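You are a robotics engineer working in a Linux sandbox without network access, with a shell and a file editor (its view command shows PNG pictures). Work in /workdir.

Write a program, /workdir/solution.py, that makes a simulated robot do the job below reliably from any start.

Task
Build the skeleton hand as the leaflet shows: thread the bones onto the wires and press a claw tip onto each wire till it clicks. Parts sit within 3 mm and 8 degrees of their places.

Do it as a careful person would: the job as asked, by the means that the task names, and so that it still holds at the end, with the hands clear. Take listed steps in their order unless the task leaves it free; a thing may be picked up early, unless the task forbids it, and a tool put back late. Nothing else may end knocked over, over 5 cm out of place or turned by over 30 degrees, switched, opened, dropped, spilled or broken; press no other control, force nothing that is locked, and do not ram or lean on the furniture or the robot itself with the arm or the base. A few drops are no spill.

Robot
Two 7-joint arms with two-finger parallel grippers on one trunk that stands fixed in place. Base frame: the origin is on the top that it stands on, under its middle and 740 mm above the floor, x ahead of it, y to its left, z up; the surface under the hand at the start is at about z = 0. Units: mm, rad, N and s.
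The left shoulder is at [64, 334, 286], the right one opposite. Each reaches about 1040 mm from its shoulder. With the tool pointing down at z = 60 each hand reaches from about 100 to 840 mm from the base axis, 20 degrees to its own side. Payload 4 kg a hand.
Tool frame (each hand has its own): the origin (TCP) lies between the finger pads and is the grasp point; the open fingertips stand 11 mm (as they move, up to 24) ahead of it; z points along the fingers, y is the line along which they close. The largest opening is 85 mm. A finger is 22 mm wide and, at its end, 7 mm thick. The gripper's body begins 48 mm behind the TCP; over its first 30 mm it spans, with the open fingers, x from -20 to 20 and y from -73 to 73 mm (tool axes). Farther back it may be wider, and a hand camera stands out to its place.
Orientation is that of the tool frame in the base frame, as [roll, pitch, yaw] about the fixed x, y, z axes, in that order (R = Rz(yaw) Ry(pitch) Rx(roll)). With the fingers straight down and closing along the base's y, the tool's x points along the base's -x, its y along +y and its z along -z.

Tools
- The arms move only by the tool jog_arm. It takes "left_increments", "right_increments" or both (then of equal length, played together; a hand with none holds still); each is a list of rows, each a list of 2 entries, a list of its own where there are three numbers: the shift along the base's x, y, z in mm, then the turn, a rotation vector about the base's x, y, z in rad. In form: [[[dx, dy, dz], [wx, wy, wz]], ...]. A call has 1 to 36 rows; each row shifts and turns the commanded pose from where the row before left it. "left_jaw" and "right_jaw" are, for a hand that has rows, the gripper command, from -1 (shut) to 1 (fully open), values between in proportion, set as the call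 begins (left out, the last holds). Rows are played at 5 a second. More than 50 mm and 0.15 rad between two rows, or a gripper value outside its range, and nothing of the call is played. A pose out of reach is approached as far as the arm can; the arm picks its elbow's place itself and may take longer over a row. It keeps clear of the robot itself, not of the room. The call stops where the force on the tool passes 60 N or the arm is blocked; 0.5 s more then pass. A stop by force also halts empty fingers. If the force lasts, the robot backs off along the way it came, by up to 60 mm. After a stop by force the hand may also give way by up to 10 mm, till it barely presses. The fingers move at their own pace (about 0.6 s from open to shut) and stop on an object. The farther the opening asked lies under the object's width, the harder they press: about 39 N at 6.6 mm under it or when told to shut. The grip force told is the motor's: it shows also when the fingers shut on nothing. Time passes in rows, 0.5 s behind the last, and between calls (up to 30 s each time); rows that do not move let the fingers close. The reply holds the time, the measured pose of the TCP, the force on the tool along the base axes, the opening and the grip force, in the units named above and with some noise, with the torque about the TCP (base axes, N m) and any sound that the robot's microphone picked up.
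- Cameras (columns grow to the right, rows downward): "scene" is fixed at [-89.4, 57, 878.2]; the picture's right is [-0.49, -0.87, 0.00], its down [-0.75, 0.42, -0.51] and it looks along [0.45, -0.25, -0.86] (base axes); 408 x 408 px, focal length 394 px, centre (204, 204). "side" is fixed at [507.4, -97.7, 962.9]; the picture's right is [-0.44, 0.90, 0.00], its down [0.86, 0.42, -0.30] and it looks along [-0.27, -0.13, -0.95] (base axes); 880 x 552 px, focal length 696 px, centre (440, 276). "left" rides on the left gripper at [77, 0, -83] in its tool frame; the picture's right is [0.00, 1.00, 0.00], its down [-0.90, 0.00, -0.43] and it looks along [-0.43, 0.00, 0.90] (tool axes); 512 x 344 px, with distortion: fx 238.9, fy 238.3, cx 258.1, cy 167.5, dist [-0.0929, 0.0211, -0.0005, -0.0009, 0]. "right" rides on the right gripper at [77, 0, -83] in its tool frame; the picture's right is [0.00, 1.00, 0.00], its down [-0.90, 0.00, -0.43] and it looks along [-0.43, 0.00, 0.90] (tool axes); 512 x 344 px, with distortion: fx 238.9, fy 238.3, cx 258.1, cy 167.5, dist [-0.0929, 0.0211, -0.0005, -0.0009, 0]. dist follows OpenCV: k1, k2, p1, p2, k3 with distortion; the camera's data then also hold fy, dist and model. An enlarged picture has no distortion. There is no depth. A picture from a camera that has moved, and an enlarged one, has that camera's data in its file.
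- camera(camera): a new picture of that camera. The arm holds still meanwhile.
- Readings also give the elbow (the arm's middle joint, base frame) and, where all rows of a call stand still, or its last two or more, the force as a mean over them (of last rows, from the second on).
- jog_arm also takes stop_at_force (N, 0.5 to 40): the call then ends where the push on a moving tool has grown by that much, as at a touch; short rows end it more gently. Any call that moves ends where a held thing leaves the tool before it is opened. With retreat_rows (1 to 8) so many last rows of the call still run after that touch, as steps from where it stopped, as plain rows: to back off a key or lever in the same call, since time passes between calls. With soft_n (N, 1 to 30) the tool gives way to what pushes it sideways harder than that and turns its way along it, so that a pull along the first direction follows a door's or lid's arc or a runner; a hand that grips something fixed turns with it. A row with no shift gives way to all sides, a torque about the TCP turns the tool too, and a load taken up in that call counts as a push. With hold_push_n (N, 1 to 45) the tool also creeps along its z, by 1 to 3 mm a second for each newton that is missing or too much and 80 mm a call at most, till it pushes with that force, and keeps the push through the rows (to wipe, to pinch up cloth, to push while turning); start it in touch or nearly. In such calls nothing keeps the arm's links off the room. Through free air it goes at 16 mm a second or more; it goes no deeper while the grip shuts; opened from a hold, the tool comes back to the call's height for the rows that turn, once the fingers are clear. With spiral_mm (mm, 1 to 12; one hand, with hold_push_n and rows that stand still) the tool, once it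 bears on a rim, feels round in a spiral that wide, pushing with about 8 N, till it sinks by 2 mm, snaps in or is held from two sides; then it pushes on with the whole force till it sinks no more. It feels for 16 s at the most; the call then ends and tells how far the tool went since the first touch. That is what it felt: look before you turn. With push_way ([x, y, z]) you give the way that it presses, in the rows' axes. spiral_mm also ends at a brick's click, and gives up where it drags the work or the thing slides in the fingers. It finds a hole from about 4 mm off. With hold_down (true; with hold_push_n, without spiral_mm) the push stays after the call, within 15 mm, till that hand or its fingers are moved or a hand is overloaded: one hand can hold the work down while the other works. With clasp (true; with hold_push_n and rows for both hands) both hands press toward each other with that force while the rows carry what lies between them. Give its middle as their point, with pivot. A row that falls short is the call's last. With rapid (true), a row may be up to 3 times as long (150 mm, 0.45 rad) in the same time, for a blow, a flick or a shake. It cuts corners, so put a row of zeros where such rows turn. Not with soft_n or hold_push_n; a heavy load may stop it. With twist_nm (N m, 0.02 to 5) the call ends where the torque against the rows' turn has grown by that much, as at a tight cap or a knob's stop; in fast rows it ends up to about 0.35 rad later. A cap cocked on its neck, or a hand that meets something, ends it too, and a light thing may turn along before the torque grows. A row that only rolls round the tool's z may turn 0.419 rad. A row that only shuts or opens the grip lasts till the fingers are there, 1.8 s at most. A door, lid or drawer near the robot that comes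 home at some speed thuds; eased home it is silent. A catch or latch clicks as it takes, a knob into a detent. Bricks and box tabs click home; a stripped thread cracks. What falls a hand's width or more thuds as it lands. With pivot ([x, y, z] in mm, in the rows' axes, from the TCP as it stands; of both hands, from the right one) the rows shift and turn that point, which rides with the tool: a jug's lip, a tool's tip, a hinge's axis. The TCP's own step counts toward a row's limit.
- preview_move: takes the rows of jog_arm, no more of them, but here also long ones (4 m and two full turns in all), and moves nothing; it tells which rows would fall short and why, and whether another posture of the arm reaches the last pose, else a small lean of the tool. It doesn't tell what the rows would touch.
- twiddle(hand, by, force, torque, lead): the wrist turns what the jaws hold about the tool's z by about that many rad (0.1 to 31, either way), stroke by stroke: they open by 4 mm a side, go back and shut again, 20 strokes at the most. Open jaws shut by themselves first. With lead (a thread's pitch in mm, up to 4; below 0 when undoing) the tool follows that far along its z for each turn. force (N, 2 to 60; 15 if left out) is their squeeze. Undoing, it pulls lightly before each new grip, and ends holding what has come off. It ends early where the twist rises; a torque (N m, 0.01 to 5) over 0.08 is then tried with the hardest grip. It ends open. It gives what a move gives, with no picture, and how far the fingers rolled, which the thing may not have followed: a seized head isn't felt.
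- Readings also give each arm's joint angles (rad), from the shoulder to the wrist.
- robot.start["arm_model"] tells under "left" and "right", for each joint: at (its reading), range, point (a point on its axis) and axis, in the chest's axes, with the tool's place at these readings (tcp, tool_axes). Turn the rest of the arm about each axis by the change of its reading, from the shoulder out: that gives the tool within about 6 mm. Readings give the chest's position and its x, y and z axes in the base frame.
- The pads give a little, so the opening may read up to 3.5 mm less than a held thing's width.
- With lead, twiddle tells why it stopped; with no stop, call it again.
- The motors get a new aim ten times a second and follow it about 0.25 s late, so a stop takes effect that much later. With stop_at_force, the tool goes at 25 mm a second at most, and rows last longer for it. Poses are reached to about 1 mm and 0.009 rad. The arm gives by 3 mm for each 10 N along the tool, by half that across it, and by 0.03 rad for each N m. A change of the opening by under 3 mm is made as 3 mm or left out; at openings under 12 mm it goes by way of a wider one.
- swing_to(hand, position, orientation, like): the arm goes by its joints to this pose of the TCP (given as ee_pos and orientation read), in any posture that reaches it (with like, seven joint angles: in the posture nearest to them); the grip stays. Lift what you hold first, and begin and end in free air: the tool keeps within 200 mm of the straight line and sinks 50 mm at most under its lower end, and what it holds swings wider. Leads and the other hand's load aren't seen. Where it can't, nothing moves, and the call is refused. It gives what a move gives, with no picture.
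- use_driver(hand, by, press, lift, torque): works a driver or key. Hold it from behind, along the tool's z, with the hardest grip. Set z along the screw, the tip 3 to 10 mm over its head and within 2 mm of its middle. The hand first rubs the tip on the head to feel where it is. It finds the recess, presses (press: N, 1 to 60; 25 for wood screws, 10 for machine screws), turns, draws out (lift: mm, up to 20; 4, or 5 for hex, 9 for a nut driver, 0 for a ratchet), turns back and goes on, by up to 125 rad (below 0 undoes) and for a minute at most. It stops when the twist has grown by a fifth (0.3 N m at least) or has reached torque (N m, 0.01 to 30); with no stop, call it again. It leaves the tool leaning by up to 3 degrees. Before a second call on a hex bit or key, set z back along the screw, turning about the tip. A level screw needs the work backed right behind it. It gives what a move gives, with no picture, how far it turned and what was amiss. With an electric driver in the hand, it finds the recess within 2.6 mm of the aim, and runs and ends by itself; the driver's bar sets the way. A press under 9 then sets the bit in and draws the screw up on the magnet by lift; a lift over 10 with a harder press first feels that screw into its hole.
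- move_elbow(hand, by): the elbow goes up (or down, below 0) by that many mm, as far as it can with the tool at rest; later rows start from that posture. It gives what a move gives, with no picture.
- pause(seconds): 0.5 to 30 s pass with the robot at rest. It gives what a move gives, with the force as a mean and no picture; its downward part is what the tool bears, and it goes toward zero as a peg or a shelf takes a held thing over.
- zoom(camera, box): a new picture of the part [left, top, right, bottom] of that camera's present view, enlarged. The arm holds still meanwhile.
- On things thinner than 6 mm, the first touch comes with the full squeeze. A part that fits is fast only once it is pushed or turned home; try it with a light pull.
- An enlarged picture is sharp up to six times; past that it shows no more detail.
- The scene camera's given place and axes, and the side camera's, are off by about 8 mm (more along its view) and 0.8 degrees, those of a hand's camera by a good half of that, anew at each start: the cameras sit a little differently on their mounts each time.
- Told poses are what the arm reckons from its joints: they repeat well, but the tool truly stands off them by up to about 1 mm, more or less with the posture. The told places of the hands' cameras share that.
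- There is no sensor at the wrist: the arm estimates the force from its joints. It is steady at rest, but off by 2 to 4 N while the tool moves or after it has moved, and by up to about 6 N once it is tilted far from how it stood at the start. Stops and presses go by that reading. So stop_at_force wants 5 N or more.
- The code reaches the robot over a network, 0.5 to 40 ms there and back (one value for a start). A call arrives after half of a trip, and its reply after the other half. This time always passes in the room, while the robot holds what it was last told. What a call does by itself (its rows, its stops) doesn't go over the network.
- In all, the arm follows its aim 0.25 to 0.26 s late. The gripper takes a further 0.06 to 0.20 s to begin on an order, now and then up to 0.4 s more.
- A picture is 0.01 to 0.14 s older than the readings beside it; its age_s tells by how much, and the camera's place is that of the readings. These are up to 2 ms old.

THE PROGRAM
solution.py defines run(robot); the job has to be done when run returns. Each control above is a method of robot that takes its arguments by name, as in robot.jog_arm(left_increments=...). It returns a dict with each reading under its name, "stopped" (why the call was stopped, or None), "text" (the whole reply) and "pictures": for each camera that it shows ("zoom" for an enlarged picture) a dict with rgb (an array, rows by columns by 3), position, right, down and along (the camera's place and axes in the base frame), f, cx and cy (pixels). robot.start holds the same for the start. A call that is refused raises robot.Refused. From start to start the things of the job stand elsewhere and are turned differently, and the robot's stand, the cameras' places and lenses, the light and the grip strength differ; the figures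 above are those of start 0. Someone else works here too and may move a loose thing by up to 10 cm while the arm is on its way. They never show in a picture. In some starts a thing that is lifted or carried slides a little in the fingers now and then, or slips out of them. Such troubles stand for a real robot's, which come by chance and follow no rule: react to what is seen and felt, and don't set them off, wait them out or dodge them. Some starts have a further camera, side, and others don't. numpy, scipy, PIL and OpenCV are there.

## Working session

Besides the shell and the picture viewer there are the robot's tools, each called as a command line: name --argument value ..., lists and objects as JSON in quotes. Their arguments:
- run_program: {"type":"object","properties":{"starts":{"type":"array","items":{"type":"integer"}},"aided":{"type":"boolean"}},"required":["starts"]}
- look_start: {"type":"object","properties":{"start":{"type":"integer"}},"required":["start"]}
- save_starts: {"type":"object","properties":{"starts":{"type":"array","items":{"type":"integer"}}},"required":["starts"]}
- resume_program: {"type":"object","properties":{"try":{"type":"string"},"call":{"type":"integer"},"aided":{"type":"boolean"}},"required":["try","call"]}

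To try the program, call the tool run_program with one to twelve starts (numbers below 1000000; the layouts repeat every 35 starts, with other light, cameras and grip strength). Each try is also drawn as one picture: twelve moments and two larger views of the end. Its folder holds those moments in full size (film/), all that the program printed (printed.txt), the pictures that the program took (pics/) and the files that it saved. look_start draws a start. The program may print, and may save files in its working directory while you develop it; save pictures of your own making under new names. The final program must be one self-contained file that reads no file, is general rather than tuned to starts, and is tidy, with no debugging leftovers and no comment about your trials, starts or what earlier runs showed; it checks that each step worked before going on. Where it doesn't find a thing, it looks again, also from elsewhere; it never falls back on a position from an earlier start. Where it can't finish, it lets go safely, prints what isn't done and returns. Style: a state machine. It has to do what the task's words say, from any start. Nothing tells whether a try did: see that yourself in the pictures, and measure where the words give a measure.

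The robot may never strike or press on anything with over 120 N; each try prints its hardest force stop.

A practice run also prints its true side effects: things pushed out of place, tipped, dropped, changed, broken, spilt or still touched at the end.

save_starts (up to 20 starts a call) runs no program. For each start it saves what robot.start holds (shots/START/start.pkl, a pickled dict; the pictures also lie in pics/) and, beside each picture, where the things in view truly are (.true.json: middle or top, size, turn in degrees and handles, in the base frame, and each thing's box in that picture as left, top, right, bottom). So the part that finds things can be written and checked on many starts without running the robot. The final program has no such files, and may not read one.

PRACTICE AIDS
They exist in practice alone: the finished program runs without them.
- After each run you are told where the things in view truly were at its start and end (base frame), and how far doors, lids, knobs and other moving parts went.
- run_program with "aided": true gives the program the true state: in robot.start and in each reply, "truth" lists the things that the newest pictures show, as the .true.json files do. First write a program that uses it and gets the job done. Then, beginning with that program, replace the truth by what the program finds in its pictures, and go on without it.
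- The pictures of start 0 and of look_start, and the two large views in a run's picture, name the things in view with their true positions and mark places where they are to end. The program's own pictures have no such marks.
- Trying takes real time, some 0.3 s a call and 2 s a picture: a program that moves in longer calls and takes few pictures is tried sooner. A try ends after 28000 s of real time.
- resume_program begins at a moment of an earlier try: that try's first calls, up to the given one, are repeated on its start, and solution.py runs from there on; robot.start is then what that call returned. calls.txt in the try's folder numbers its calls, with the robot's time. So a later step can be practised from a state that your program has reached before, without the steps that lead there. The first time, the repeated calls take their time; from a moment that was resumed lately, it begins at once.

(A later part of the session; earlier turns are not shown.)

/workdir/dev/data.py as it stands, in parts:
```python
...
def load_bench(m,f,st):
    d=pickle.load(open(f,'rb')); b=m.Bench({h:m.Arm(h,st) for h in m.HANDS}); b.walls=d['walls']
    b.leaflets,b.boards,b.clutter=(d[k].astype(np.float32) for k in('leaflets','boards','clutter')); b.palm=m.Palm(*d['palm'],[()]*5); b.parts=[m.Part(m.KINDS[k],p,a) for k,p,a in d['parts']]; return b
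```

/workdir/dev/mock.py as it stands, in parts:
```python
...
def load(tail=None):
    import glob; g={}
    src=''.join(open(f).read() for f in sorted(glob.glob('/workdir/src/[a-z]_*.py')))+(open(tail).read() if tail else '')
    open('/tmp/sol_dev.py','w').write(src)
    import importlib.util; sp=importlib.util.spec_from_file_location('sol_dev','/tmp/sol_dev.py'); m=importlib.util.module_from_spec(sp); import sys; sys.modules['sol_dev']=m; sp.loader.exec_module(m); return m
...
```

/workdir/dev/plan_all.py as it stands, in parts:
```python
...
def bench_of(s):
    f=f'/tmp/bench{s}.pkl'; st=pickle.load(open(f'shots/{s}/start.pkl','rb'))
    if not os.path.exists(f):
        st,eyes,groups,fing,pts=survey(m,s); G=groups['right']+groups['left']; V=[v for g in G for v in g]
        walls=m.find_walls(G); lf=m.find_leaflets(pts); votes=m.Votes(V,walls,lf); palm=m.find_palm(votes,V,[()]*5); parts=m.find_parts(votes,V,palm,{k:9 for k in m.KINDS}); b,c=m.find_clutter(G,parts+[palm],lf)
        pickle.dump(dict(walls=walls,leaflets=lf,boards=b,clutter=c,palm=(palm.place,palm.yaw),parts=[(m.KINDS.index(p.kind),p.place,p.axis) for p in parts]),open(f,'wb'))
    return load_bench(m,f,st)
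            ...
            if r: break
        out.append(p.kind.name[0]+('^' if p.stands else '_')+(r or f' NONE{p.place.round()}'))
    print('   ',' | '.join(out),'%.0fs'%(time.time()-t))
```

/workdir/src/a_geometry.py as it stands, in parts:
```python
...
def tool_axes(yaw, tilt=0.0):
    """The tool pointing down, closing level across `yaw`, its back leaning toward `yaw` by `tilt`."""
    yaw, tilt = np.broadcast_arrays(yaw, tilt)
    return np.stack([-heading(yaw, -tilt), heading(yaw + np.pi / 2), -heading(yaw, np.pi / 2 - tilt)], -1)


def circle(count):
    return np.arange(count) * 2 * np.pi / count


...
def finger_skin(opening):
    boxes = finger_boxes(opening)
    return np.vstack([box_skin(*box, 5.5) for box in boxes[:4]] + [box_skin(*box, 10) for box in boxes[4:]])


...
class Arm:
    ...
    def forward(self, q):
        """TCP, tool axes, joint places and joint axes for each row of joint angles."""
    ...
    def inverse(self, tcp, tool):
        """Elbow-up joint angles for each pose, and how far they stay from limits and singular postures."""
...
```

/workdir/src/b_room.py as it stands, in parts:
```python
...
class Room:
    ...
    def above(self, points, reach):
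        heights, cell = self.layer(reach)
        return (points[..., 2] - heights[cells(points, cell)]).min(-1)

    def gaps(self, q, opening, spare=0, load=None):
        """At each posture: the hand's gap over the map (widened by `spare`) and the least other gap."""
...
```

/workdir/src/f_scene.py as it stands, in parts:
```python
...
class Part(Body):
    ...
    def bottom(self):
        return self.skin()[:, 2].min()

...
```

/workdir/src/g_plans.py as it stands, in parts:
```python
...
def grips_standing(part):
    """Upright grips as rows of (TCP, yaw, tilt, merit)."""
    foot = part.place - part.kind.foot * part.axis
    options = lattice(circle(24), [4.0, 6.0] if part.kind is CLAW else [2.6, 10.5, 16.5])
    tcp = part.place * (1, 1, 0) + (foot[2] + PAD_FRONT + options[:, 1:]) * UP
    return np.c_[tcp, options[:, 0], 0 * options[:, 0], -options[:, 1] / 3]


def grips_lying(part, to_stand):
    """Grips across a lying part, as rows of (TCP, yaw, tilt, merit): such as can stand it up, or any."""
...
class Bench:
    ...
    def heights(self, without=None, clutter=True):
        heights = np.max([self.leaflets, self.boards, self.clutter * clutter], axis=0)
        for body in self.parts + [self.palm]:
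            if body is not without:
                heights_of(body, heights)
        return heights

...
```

```bash
cd /workdir; echo $PYTHONPATH; cat > py <<'E'
#!/bin/bash
cd /workdir; PYTHONPATH=/workdir:$PYTHONPATH OMP_NUM_THREADS=1 OPENBLAS_NUM_THREADS=1 exec python "$@"
E
chmod +x py; ./py dev/plan_all.py 0 1 2 7 8 9 > /tmp/o1 2>&1 & sleep 3;  ./py dev/plan_all.py 10 12 21 25 27 29 > /tmp/o2 2>&1; wait; cat /tmp/o1 /tmp/o2
```

```text
0 mount {'right': 'xxxxx', 'left': 'xxxxx'}
    l^ rm36/0 lm36/0 | l^ lm36/0 | l^ rm36/0 lm36/0 | l^ lm36/0 | l^ rm36/0 lm36/0 | s^ rm36/0 lm36/0 | s^ rm36/0 lm36/0 | s^ lm36/0 | s^ NONE[ 223. -406.   14.] | c_ rl34/0 ll34/-35 | c_ NONE[291. -63.   8.] | c_ rl34/0 | c_ NONE[ 494. -480.   10.] | c_ rl34/-35 6s
1 mount {'right': 'xxxxx', 'left': 'xxxxx'}
    l_ rs36/-40 ls36/-35 | l^ rm36/0 | l^ lm36/0 | l^ rm36/0 | l_ NONE[133.  47.  11.] | s^ NONE[ 215. -479.   15.] | s^ rm36/0 lm36/0 | s^ rm36/0 lm36/0 | s^ lm36/0 | c_ rl26/0 ll30/0 | c_ NONE[ 273. -336.   13.] | c_ rs34/-45 | c_ ls34/-45 | c_ ll34/0 5s
2 mount {'right': '-----', 'left': 'xxx--'}
    l^ lm36/0 | l^ NONE[ 273. -479.   24.] | l^ rs36/0 | l^ lm36/0 | l^ lm36/0 | s^ rs36/0 | s^ lm36/0 | s^ lm36/0 | s^ rs36/0 | c_ rl34/-20 ll34/0 | c_ rl34/-20 ll34/0 | c_ rs26/-45 | c_ rs34/-40 | c_ NONE[ 237. -349.   11.] 4s
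7 mount {'right': 'xxxxx', 'left': 'xxxxx'}
    l_ NONE[ 463. -385.   11.] | l^ rm36/0 lm36/0 | l^ rm36/0 lm36/0 | l^ rm36/0 | l^ rm36/0 | s^ rm36/0 lm36/0 | s^ lm36/0 | s^ lm36/0 | s^ rm36/0 lm36/0 | c_ rl26/-35 | c_ rl26/-20 | c_ rl34/-20 | c_ rl30/-20 | c_ NONE[250. -54.  10.] 8s
8 mount {'right': '---xx', 'left': 'xxxxx'}
    l_ rs36/-35 ls36/-35 | l^ NONE[ 261. -366.   34.] | l^ lm36/0 | l_ rs36/-35 ls36/-35 | l^ rs36/0 | s^ rs36/0 | s^ lm36/0 | s^ lm36/0 | s_ rs36/-35 ls36/-35 | c_ rl34/0 ll34/0 | c_ rl34/0 ll34/0 | c_ rl34/-20 ll34/0 | c_ rl34/-20 ll34/0 | c_ rl34/0 ll34/-20 6s
9 mount {'right': 'xxxxx', 'left': 'xxxxx'}
    l^ rm36/0 lm36/0 | l^ lm36/0 | l^ rm36/0 lm36/0 | l^ rm36/0 lm36/0 | l_ NONE[ 413. -234.   12.] | s^ NONE[ 175. -309.   13.] | s^ lm36/0 | s^ rm36/0 | s^ rm36/0 | c_ NONE[159.   5.   9.] | c_ rl26/20 | c_ NONE[ 404. -298.    9.] | c_ rl34/-20 ll34/20 | c_ rl34/0 ll34/0 5s
10 mount {'right': 'xxxxx', 'left': '-xxxx'}
    l^ NONE[284. 347.  23.] | l^ rm36/0 lm36/0 | l^ rm36/0 lm36/0 | l^ rm36/0 lm36/0 | l^ rm36/0 lm36/0 | s^ rm36/0 lm36/0 | s^ rm36/0 lm36/0 | s^ rm36/0 lm36/0 | s^ rm36/0 lm36/0 | c_ NONE[491. -69.  21.] | c_ rl34/0 ll34/-20 | c_ rl34/0 ll34/0 | c_ NONE[249. 415.  10.] | c_ rl34/0 ll34/0 4s
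12 mount {'right': 'xxxxx', 'left': 'xxxxx'}
    l^ rm36/0 lm36/0 | l^ rm36/0 | l^ lm36/0 | l^ rm36/0 lm36/0 | l^ rm36/0 lm36/0 | s^ rm36/0 | s^ rm36/0 lm36/0 | s^ lm36/0 | s^ rm36/0 lm36/0 | c_ rl26/0 | c_ rl34/0 ll34/0 | c_ rl34/-20 ll34/0 | c_ rl34/-20 ll34/0 | c_ rl34/0 ll34/20 5s
21 mount {'right': 'xxxxx', 'left': 'xxxxx'}
    l^ lm36/0 | l^ rm36/0 lm36/0 | l^ rm36/0 lm36/0 | l^ rm36/0 lm36/0 | l^ rm36/0 | s^ NONE[ 157. -318.   13.] | s^ lm36/0 | s^ rm36/0 lm36/0 | s_ ls36/-35 | c_ rs34/-40 | c_ rl34/0 ll34/0 | c_ rl34/-35 ll34/0 | c_ rl34/-20 ll34/0 | c_ ll34/0 5s
25 mount {'right': 'xxxxx', 'left': 'xxxxx'}
    l^ rm36/0 | l^ rm36/0 lm36/0 | l^ NONE[ 276. -396.   22.] | l^ rm36/0 lm36/0 | l^ rm36/0 lm36/0 | s^ lm36/0 | s^ rm36/0 lm36/0 | s_ rl28/-20 | s^ rm36/0 lm36/0 | c_ rs34/-40 ls34/-40 | c_ rs34/-45 | c_ NONE[357. -19.   9.] | c_ rs34/-45 | c_ rs34/-45 4s
27 mount {'right': 'xxxxx', 'left': '--xxx'}
    l^ rm36/0 lm36/0 | l^ rm36/0 lm36/0 | l^ rm36/0 lm36/0 | l^ lm36/0 | l^ rm36/0 lm36/0 | s^ rm36/0 lm36/0 | s^ rm36/0 lm36/0 | s^ rm36/0 lm36/0 | s^ rm36/0 lm36/0 | c_ rl34/-20 ll34/0 | c_ rl34/20 ll34/-20 | c_ rl34/20 ll34/-35 | c_ rl34/0 ll34/-20 | c_ ll34/-35 5s
29 mount {'right': 'xxxxx', 'left': 'xxxxx'}
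    l^ rm36/0 lm36/0 | l^ lm36/0 | l^ NONE[ 247. -369.   21.] | l^ rm36/0 lm36/0 | l_ rl36/0 | s^ rm36/0 lm36/0 | s^ rm36/0 | s^ rm36/0 lm36/0 | s_ rs36/-35 ls36/-40 | c_ NONE[ 243. -171.    9.] | c_ rl34/-20 ll34/0 | c_ NONE[ 283. -280.    9.] | c_ ll34/0 | c_ rl34/-40 ll34/35 5s
```

```bash
cd /workdir; cat > t.py <<'E'
from dev.data import *
m=load(); np.set_printoptions(suppress=True,precision=2,linewidth=200)
for s in (0,12):
  st=pickle.load(open(f'shots/{s}/start.pkl','rb')); b=load_bench(m,f'/tmp/bench{s}.pkl',st)
  print(b.arms['right'].low,b.arms['right'].high,b.arms['right'].hand_length,b.arms['right'].upper,b.arms['right'].fore)
  for p in b.parts:
    if p.stands: continue
    print(p.place,p.axis)
    rows=m.grips_lying(p,True)
    for t in np.unique(rows[:,4]):
        r=rows[rows[:,4]==t]; tools=m.tool_axes(r[:,3],r[:,4]); o=''
        for h in m.HANDS:
            room=b.room(h,b.heights(p)); q,sl=room.arm.inverse(r[:,:3],tools); g=room.gaps(q,19); tcp=room.arm.forward(q)[0]
            f=room.above(tcp[:,None]+m.finger_skin(19)@np.swapaxes(tools,1,2),2)-1
            o+=f' {h[0]} slack {sl.max():.2f} q {q[0,3:]} hand {g[0].max():.1f} fing {f.max():.1f} oth {g[1].max():.0f} |'
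        print('   ',round(np.degrees(t)),len(r),o)
E
./py t.py
```

```text
[-3.05 -2.2  -3.05  0.03 -3.05 -2.04 -3.05] [3.05 2.2  3.05 2.53 3.05 2.04 3.05] 309.50106232186033 420.7908513168487 314.3430016928111
[409.89 -78.75   8.72] [ 0.92 -0.23 -0.32]
    -45 6  r slack 0.45 q [ 1.22 -0.39  1.5  -0.4 ] hand -145.3 fing -0.3 oth -142 | l slack -0.40 q [ 0.   -0.38  2.21 -0.56] hand -141.6 fing 1.9 oth -142 |
    55 7  r slack 0.01 q [ 1.04 -0.44  1.71  2.75] hand -149.5 fing -6.5 oth -174 | l slack -0.40 q [ 0.   -0.47  2.32  2.56] hand -122.3 fing -0.2 oth -170 |
[291.45 -62.98   8.38] [ 0.94 -0.15 -0.32]
    -45 6  r slack 0.70 q [ 1.61 -0.45  1.25 -0.32] hand -8.9 fing 1.9 oth -4 | l slack 0.39 q [ 1.1  -0.41  1.56 -0.44] hand -8.8 fing 2.0 oth -4 |
    55 7  r slack -0.09 q [ 1.48 -0.47  1.43  2.85] hand 1.8 fing 1.8 oth -102 | l slack 0.06 q [ 0.91 -0.46  1.78  2.69] hand 1.9 fing 1.9 oth -102 |
[ 439.   -162.39    8.4 ] [-0.53 -0.79 -0.31]
    -45 6  r slack -0.09 q [ 2.49 -2.25  0.92  0.27] hand -14.6 fing -10.5 oth 47 | l slack -0.11 q [0.29 0.63 1.82 0.96] hand -10.6 fing -10.6 oth -30 |
    55 8  r slack -0.11 q [ 2.51 -2.16  1.17 -2.69] hand -19.7 fing -19.7 oth 17 | l slack -0.40 q [ 0.    0.8   2.02 -2.08] hand -31.8 fing -10.3 oth -60 |
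[ 493.63 -480.08   10.16] [ 0.55 -0.79 -0.28]
    -45 6  r slack 0.25 q [ 0.92 -0.3   1.71 -0.35] hand -8.0 fing 3.5 oth 2 | l slack -0.40 q [ 0.   -0.09  2.32 -0.12] hand -125.7 fing -125.7 oth 27 |
    55 7  r slack -0.01 q [ 0.67 -0.35  1.96  2.76] hand -5.5 fing 4.2 oth -19 | l slack -0.51 q [ 0.   -0.11  2.46  3.01] hand -93.9 fing -23.0 oth 6 |
[ 176.18 -397.79    7.64] [-0.89  0.35 -0.3 ]
    -45 5  r slack -1.25 q [ 3.08 -2.98  0.94  2.91] hand -336.5 fing 0.9 oth -220 | l slack 0.58 q [0.98 0.96 0.99 1.22] hand -336.6 fing 0.8 oth -221 |
    55 7  r slack -0.72 q [ 2.82 -2.56  0.21 -0.65] hand -320.4 fing 1.6 oth -252 | l slack 0.53 q [ 0.99  1.17  1.07 -2.12] hand -320.4 fing 1.6 oth -253 |
[-3.05 -2.2  -3.05  0.03 -3.05 -2.04 -3.05] [3.05 2.2  3.05 2.53 3.05 2.04 3.05] 309.50043164359397 420.78200016217727 314.3973866422126
[ 517.8  -456.77   10.13] [ 0.95 -0.04 -0.32]
    -45 6  r slack 0.01 q [0.62 0.12 1.94 0.15] hand 3.7 fing 3.7 oth -72 | l slack -0.40 q [ 0.   -0.62  2.05 -0.96] hand 6.2 fing 6.2 oth 28 |
    55 7  r slack -0.45 q [ 0.    0.18  2.4  -2.92] hand 4.9 fing 4.9 oth -103 | l slack -0.40 q [ 0.   -0.76  2.13  2.15] hand 9.4 fing 30.1 oth 6 |
[478.02 131.07   8.52] [-0.68 -0.66 -0.32]
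    -45 6  r slack -0.72 q [2.04 3.03 0.57 0.04] hand -10.3 fing 2.1 oth 13 | l slack 0.69 q [1.88 1.12 0.89 0.44] hand -10.5 fing 1.9 oth 13 |
    55 7  r slack -0.74 q [ 2.13  3.04  0.94 -3.14] hand 2.7 fing 2.7 oth -17 | l slack -0.07 q [ 1.83  1.16  1.05 -2.83] hand 2.6 fing 2.6 oth -17 |
[230.35 -78.86   9.51] [-0.83  0.45 -0.32]
    -45 6  r slack 0.62 q [2.14 0.89 0.86 0.14] hand -11.1 fing 3.1 oth -42 | l slack 0.22 q [ 2.34  2.02  0.81 -0.08] hand -11.1 fing 3.1 oth -43 |
    55 7  r slack -0.29 q [ 2.05  0.86  1.02 -3.05] hand 3.7 fing 3.7 oth -45 | l slack -0.15 q [2.35 1.99 1.03 2.9 ] hand 3.8 fing 3.8 oth -49 |
[ 295.28 -240.14    9.19] [ 0.78  0.56 -0.28]
    -45 6  r slack 0.73 q [1.74 0.1  1.23 0.06] hand 2.4 fing 2.6 oth -42 | l slack 0.81 q [ 1.21 -0.88  1.14 -0.9 ] hand 2.5 fing 2.7 oth -42 |
    55 7  r slack -0.33 q [ 1.6   0.11  1.42 -3.08] hand 3.2 fing 3.2 oth -74 | l slack 0.40 q [ 1.16 -1.    1.27  2.35] hand 3.4 fing 3.4 oth -74 |
[ 486.07 -240.87    8.9 ] [-0.82  0.5  -0.27]
    -45 6  r slack 0.28 q [ 2.31  1.89  0.8  -0.04] hand -16.1 fing -16.1 oth 26 | l slack 0.22 q [1.64 2.01 0.42 0.68] hand -16.4 fing -16.4 oth 26 |
    55 7  r slack -0.19 q [2.31 1.86 1.   2.94] hand -22.3 fing -22.3 oth -62 | l slack -0.07 q [ 1.73  2.33  0.68 -2.82] hand -22.5 fing -22.5 oth -62 |
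```

```bash
cd /workdir; python - <<'E'
from dev.ed import ed
ed('a','''2 * (2.45 - q4), q4 - 0.4, 2.3 - abs(q5), q6 - 0.2, 1.95 - q6,
                        2.75 - abs(q7),''','''2 * (2.48 - q4), q4 - 0.4, 2.7 - abs(q5), q6 - 0.2, 1.98 - q6,
                        2.92 - abs(q7),''')
ed('g','def grips_standing(part):','def upright_grips(part):','"""Upright grips as rows','"""Grips straight down over a standing part, as rows',
'def grips_lying(part, to_stand):','def cross_grips(part, to_stand):','Grips across a lying part, as rows','Grips across a part at any tilt, as rows',
'''    ends = [part.axis] if part.kind is CLAW else [part.axis, -part.axis]
''','''    ends = [part.axis] if part.kind is CLAW or part.stands else [part.axis, -part.axis]
''','itertools.product(ends, (0, np.pi), tilts)','itertools.product(ends, circle(16 if part.stands else 2), tilts)',
'''            merit = merit - 8 * lean - 0.7 * np.maximum(drop - 4, 0)
        else:
            merit = merit - 2 * abs(tilt)
''','''            merit = merit - 8 * lean - 0.7 * np.maximum(drop - 4, 0) - abs(upright)
        merit = merit - 2 * abs(tilt)
''','[np.argsort(-merit[good])[:14]]','[np.argsort(-merit[good])[:4 if part.stands else 24]]',
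'rows = grips_standing(part) if part.stands else grips_lying(part, purpose == "stand")','rows = upright_grips(part) if purpose == "mount" else cross_grips(part, purpose == "stand")')
E
cat > dev/why.py <<'E'
def why(m,b,p):
    import numpy as np
    print('  WHY',p.kind.name,p.place,p.axis,'bottom %.1f'%p.bottom())
    rows=m.cross_grips(p,p.stands)
    for t in np.unique(rows[:,4]):
        r=rows[rows[:,4]==t]; tools=m.tool_axes(r[:,3],r[:,4]); o=''
        for h in m.HANDS:
            room=b.room(h,b.heights(p)); q,sl=room.arm.inverse(r[:,:3],tools); ok=sl>0.03
            if not ok.any(): o+=f' {h[0]} kin |'; continue
            g=room.gaps(q[ok],2*p.kind.radius+7); tcp=r[ok,:3]
            f=room.above(tcp[:,None]+m.finger_skin(2*p.kind.radius+7)@np.swapaxes(tools[ok],1,2),2)-1
            o+=f' {h[0]} hand {g[0].max():.1f} fing {f.max():.1f} oth {g[1].max():.0f} all {np.minimum(*g).max():.1f} |'
        if abs(t)<.7 or abs(t)>.9: print('     ',round(np.degrees(t)),len(r),o)
E
sed -i 's/^        out.append(p.kind/        if not r: why(m,b,p)\n        out.append(p.kind/; s/^m=load()/m=load(); from dev.why import why; np.set_printoptions(suppress=True,precision=2)/' dev/plan_all.py
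./py dev/plan_all.py 0 1 2 7 8 9 > /tmp/o1 2>&1 & sleep 3;  ./py dev/plan_all.py 10 12 21 25 27 29 > /tmp/o2 2>&1; wait; cat /tmp/o1 /tmp/o2 | grep -v '^    [lsc]' | cut -c1-170 | head -120
```

```text
0 mount {'right': 'xxxxx', 'left': 'xxxxx'}
  WHY claw tip [291.45 -62.98   8.38] [ 0.94 -0.15 -0.32] bottom -0.9
      -40 48  r hand -1.0 fing -1.0 oth 72 all -1.0 | l hand -1.1 fing -1.0 oth 72 all -1.1 |
      -35 48  r hand -0.5 fing -0.5 oth 125 all -0.5 | l hand -0.6 fing -0.5 oth 125 all -0.6 |
      -20 48  r hand -0.1 fing 0.0 oth 162 all -0.1 | l hand -0.1 fing 0.0 oth 163 all -0.1 |
      0 48  r hand -37.4 fing 0.3 oth 85 all -37.4 | l hand -37.3 fing 0.3 oth 85 all -37.3 |
      20 48  r hand -0.1 fing 0.0 oth 151 all -0.1 | l hand -0.1 fing 0.0 oth 151 all -0.1 |
      35 48  r hand -11.3 fing 0.4 oth 125 all -11.3 | l hand 0.3 fing 0.4 oth 125 all 0.3 |
      40 48  r hand -6.1 fing -1.0 oth 72 all -6.1 | l hand -0.2 fing -0.2 oth 73 all -0.2 |
      55 46  r hand -2.0 fing -2.0 oth -89 all -89.1 | l hand -1.8 fing -2.0 oth -89 all -89.1 |
  WHY claw tip [ 493.63 -480.08   10.16] [ 0.55 -0.79 -0.28] bottom 1.0
      -40 48  r hand -8.8 fing 7.3 oth 102 all -8.8 | l hand -24.2 fing -14.2 oth 57 all -24.2 |
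      -35 48  r hand -6.9 fing 6.6 oth 137 all -6.9 | l kin |
      -20 48  r hand -2.9 fing 6.5 oth 138 all -2.9 | l kin |
      0 48  r hand -35.8 fing 5.9 oth 124 all -35.8 | l kin |
      20 48  r hand -3.3 fing 6.1 oth 139 all -3.3 | l kin |
      35 48  r hand -6.9 fing 7.4 oth 31 all -6.9 | l kin |
      40 48  r hand -8.7 fing 7.3 oth 18 all -8.7 | l hand -24.1 fing -14.2 oth 57 all -24.1 |
      55 44  r hand -13.7 fing 4.4 oth -16 all -16.5 | l kin |
1 mount {'right': 'xxxxx', 'left': 'xxxxx'}
  WHY long bone [133.42  46.61  10.86] [ 0.26 -0.97  0.03] bottom -0.1
      -40 96  r hand 6.8 fing 6.8 oth -140 all -139.8 | l hand 6.8 fing 6.8 oth -5 all -5.2 |
      -35 96  r hand 6.1 fing 6.1 oth -3 all -2.8 | l hand 6.1 fing 6.1 oth -9 all -8.9 |
      -20 96  r hand 5.9 fing 5.9 oth 14 all -4.9 | l hand 5.9 fing 5.9 oth -19 all -19.5 |
      0 96  r hand 6.3 fing 6.3 oth -8 all -14.0 | l hand 6.3 fing 6.3 oth -25 all -24.7 |
      20 96  r hand 5.4 fing 5.3 oth -12 all -11.9 | l kin |
      35 96  r kin | l kin |
      40 96  r kin | l kin |
      55 94  r kin | l kin |
  WHY claw tip [ 272.97 -336.     13.46] [-0.52 -0.85  0.03] bottom 3.7
      -40 44  r hand -89.7 fing 8.1 oth -27 all -89.7 | l hand -89.5 fing 8.1 oth -27 all -89.5 |
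      -35 48  r hand -79.9 fing 6.0 oth -15 all -79.9 | l hand -79.6 fing 6.0 oth -15 all -79.6 |
      -20 48  r hand -64.1 fing 4.9 oth 18 all -64.1 | l hand -64.0 fing 4.9 oth 18 all -64.0 |
      0 48  r kin | l hand -6.3 fing -6.3 oth 89 all -6.3 |
      20 48  r kin | l hand -58.4 fing 0.9 oth 18 all -58.4 |
      35 48  r kin | l hand -78.9 fing 6.2 oth -14 all -78.9 |
      40 44  r kin | l hand -89.5 fing 8.1 oth -27 all -89.5 |
      55 42  r kin | l hand -110.8 fing 7.8 oth 84 all -110.8 |
2 mount {'right': '-----', 'left': 'xxx--'}
  WHY claw tip [ 237.34 -348.73   11.12] [ 0.55  0.79 -0.28] bottom 2.0
      -40 48  r hand -5.3 fing -3.8 oth 124 all -5.3 | l hand -5.0 fing -3.8 oth 87 all -5.0 |
      -35 48  r hand -6.2 fing -4.4 oth 135 all -6.2 | l hand -5.8 fing -4.4 oth 83 all -5.8 |
      -20 48  r kin | l hand -77.5 fing -4.8 oth 70 all -77.5 |
      0 48  r kin | l hand -81.7 fing -9.1 oth 53 all -81.7 |
      20 48  r kin | l hand -77.5 fing -4.9 oth 70 all -77.5 |
      35 48  r kin | l hand -3.4 fing -3.6 oth 82 all -3.4 |
      40 48  r kin | l hand -5.0 fing -3.8 oth 87 all -5.0 |
      55 44  r kin | l hand -3.8 fing -4.1 oth 55 all -3.8 |
7 mount {'right': 'xxxxx', 'left': 'xxxxx'}
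  WHY long bone [ 462.73 -385.05   10.92] [0.99 0.14 0.02] bottom 0.1
      -40 96  r hand -183.5 fing -2.2 oth -124 all -183.5 | l kin |
      -35 96  r hand -160.9 fing -3.2 oth -111 all -160.9 | l kin |
      -20 96  r hand -9.6 fing -4.5 oth 147 all -9.6 | l kin |
      0 96  r hand -6.4 fing -6.5 oth 147 all -6.4 | l kin |
      20 96  r kin | l kin |
      35 96  r kin | l kin |
      40 96  r kin | l kin |
      55 94  r kin | l kin |
  WHY claw tip [250.36 -53.96  10.16] [-0.58  0.75 -0.32] bottom 0.9
      -40 48  r hand -5.4 fing -4.1 oth 30 all -5.4 | l hand -65.5 fing -4.1 oth -30 all -65.5 |
      -35 48  r hand -5.3 fing -5.2 oth 36 all -5.3 | l hand -57.6 fing -5.2 oth -17 all -57.6 |
      -20 48  r hand -5.8 fing -5.3 oth 63 all -5.8 | l hand -24.9 fing -5.3 oth 17 all -24.9 |
      0 48  r hand -5.9 fing -5.9 oth 112 all -5.9 | l hand -5.9 fing -5.9 oth 112 all -5.9 |
      20 48  r hand -5.8 fing -5.3 oth 81 all -5.8 | l kin |
      35 48  r hand -4.4 fing -4.4 oth 63 all -4.4 | l kin |
      40 48  r hand -4.6 fing -4.6 oth 56 all -4.6 | l kin |
      55 46  r hand -4.9 fing -4.9 oth 36 all -4.9 | l kin |
8 mount {'right': '--xxx', 'left': 'xxxxx'}
9 mount {'right': 'xxxxx', 'left': 'xxxxx'}
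  WHY claw tip [159.48   5.23   9.07] [ 0.33 -0.88 -0.35] bottom -0.9
      -40 48  r hand 5.7 fing 5.7 oth -6 all -6.2 | l hand -108.6 fing 5.7 oth -25 all -108.6 |
      -35 48  r hand 5.8 fing 5.8 oth -9 all -9.3 | l hand -99.0 fing 5.8 oth -12 all -99.0 |
      -20 48  r hand 4.7 fing 4.7 oth 7 all -13.8 | l hand -34.9 fing 4.7 oth 7 all -34.9 |
      0 48  r hand 5.1 fing 5.1 oth -6 all -5.9 | l hand 5.1 fing 5.1 oth -6 all -5.9 |
      20 48  r hand 4.8 fing 4.7 oth 7 all -13.0 | l kin |
      35 48  r hand 5.8 fing 5.8 oth -9 all -9.4 | l kin |
      40 48  r kin | l kin |
      55 48  r kin | l kin |
  WHY claw tip [ 403.53 -297.69    9.32] [ 0.45  0.81 -0.36] bottom -1.1
      -40 48  r hand -5.1 fing -5.1 oth 72 all -5.1 | l hand -84.4 fing -13.8 oth -59 all -84.4 |
      -35 48  r hand -5.1 fing -5.1 oth 101 all -5.1 | l hand -67.5 fing -6.7 oth -23 all -67.5 |
      -20 48  r hand -5.3 fing -5.4 oth 156 all -5.3 | l hand -24.9 fing -7.0 oth 50 all -24.9 |
      0 48  r hand -6.6 fing -6.6 oth 145 all -6.6 | l hand -6.6 fing -6.6 oth 145 all -6.6 |
      20 48  r hand -5.6 fing -5.7 oth 156 all -5.6 | l hand -7.8 fing -7.9 oth 49 all -7.8 |
      35 48  r hand -44.8 fing -5.9 oth -22 all -44.8 | l hand -45.4 fing -5.9 oth -23 all -45.4 |
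      40 48  r hand -58.9 fing -13.8 oth -50 all -59.7 | l hand -58.8 fing -13.8 oth -59 all -59.6 |
      55 48  r hand -90.1 fing -36.2 oth -134 all -134.1 | l hand -90.8 fing -36.2 oth -134 all -134.4 |
10 mount {'right': 'xxxxx', 'left': '-xxxx'}
  WHY claw tip [490.99 -69.17  21.2 ] [ 0.18 -0.93 -0.32] bottom 11.9
      -40 48  r hand -2.3 fing -0.6 oth 123 all -2.3 | l hand -1.9 fing -2.3 oth 111 all -1.9 |
      -35 48  r hand -2.2 fing -0.6 oth 132 all -2.2 | l hand -2.0 fing -2.2 oth 123 all -2.0 |
      -20 48  r hand -1.5 fing -1.7 oth 152 all -1.5 | l hand -1.7 fing -1.7 oth 152 all -1.7 |
      0 48  r hand -2.8 fing -2.9 oth 164 all -2.8 | l hand -2.8 fing -2.9 oth 164 all -2.8 |
      20 48  r hand -1.5 fing -1.7 oth 152 all -1.5 | l hand -1.7 fing -1.7 oth 152 all -1.7 |
      35 48  r hand -1.4 fing -0.9 oth 132 all -1.4 | l hand -1.1 fing -1.4 oth 124 all -1.1 |
      40 48  r hand -1.6 fing -0.0 oth 123 all -1.6 | l hand -1.3 fing -1.5 oth 111 all -1.3 |
      55 46  r hand -1.9 fing -1.8 oth 84 all -1.9 | l kin |
  WHY claw tip [248.74 414.57  10.45] [ 0.62  0.7  -0.35] bottom 0.3
      -40 48  r hand -256.9 fing -24.0 oth -200 all -256.9 | l hand -24.0 fing -24.0 oth 99 all -24.0 |
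      -35 48  r hand -243.9 fing -24.7 oth -188 all -243.9 | l hand -24.7 fing -24.7 oth 111 all -24.7 |
      -20 48  r hand -25.0 fing -25.0 oth -6 all -25.0 | l hand -25.0 fing -25.0 oth 143 all -25.0 |
      0 48  r kin | l kin |
      20 48  r hand -25.6 fing -25.5 oth -6 all -25.6 | l kin |
      35 48  r hand -140.8 fing -23.9 oth -188 all -187.7 | l kin |
      40 48  r hand -172.7 fing -24.0 oth -201 all -200.5 | l kin |
      55 48  r hand -246.0 fing -23.6 oth -247 all -246.9 | l kin |
12 mount {'right': 'xxxxx', 'left': 'xxxxx'}
21 mount {'right': 'xxxxx', 'left': 'xxxxx'}
25 mount {'right': 'xxxxx', 'left': 'xxxxx'}
  WHY claw tip [357.04 -19.02   8.85] [-0.91 -0.28 -0.31] bottom -0.4
      -40 48  r hand -3.3 fing -1.8 oth 90 all -3.3 | l hand -3.0 fing -1.8 oth 90 all -3.0 |
      -35 48  r hand -3.8 fing -2.1 oth 101 all -3.8 | l hand -2.7 fing -2.1 oth 100 all -2.7 |
      -20 48  r hand -5.4 fing -4.2 oth 164 all -5.4 | l hand -3.2 fing -4.2 oth 164 all -3.2 |
      0 48  r hand -7.1 fing -7.2 oth 173 all -7.1 | l hand -7.2 fing -7.2 oth 173 all -7.2 |
      20 48  r hand -6.9 fing -4.2 oth 164 all -6.9 | l hand -1.8 fing -4.2 oth 164 all -1.8 |
      35 48  r hand -3.9 fing -2.9 oth 99 all -3.9 | l hand -2.3 fing -0.3 oth 129 all -2.3 |
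      40 48  r hand -4.1 fing -3.2 oth 49 all -4.1 | l hand -1.9 fing -0.8 oth 108 all -1.9 |
      55 46  r hand -3.9 fing -3.9 oth -109 all -109.5 | l hand -3.1 fing -1.7 oth 56 all -42.8 |
27 mount {'right': 'xxxxx', 'left': '-xxxx'}
29 mount {'right': 'xxxxx', 'left': 'xxxxx'}
```

```bash
cd /workdir; ls; wc -l src/*.py dev/*.py; cat build.sh; cat py
```

```text
build.sh
c0.npy
dev
mont.py
pics
py
runs
shots
solution.py
src
start0
summ.py
t.py
v
   184 src/a_geometry.py
    72 src/b_room.py
   168 src/c_driver.py
   163 src/d_pictures.py
   201 src/e_shapes.py
   273 src/f_scene.py
   198 src/g_plans.py
   401 src/h_job.py
    45 dev/ba.py
    58 dev/data.py
     5 dev/ed.py
    27 dev/kin.py
    68 dev/lib.py
    27 dev/mock.py
    22 dev/plan_all.py
    45 dev/t_log.py
    17 dev/t_scene.py
    39 dev/t_survey.py
    21 dev/util.py
    13 dev/why.py
  2047 total
#!/bin/bash
# usage: build.sh [tail.py]  -> solution.py
cd /workdir; cat src/[a-z]_*.py $1 > solution.py
#!/bin/bash
cd /workdir; PYTHONPATH=/workdir:$PYTHONPATH OMP_NUM_THREADS=1 OPENBLAS_NUM_THREADS=1 exec python "$@"
```

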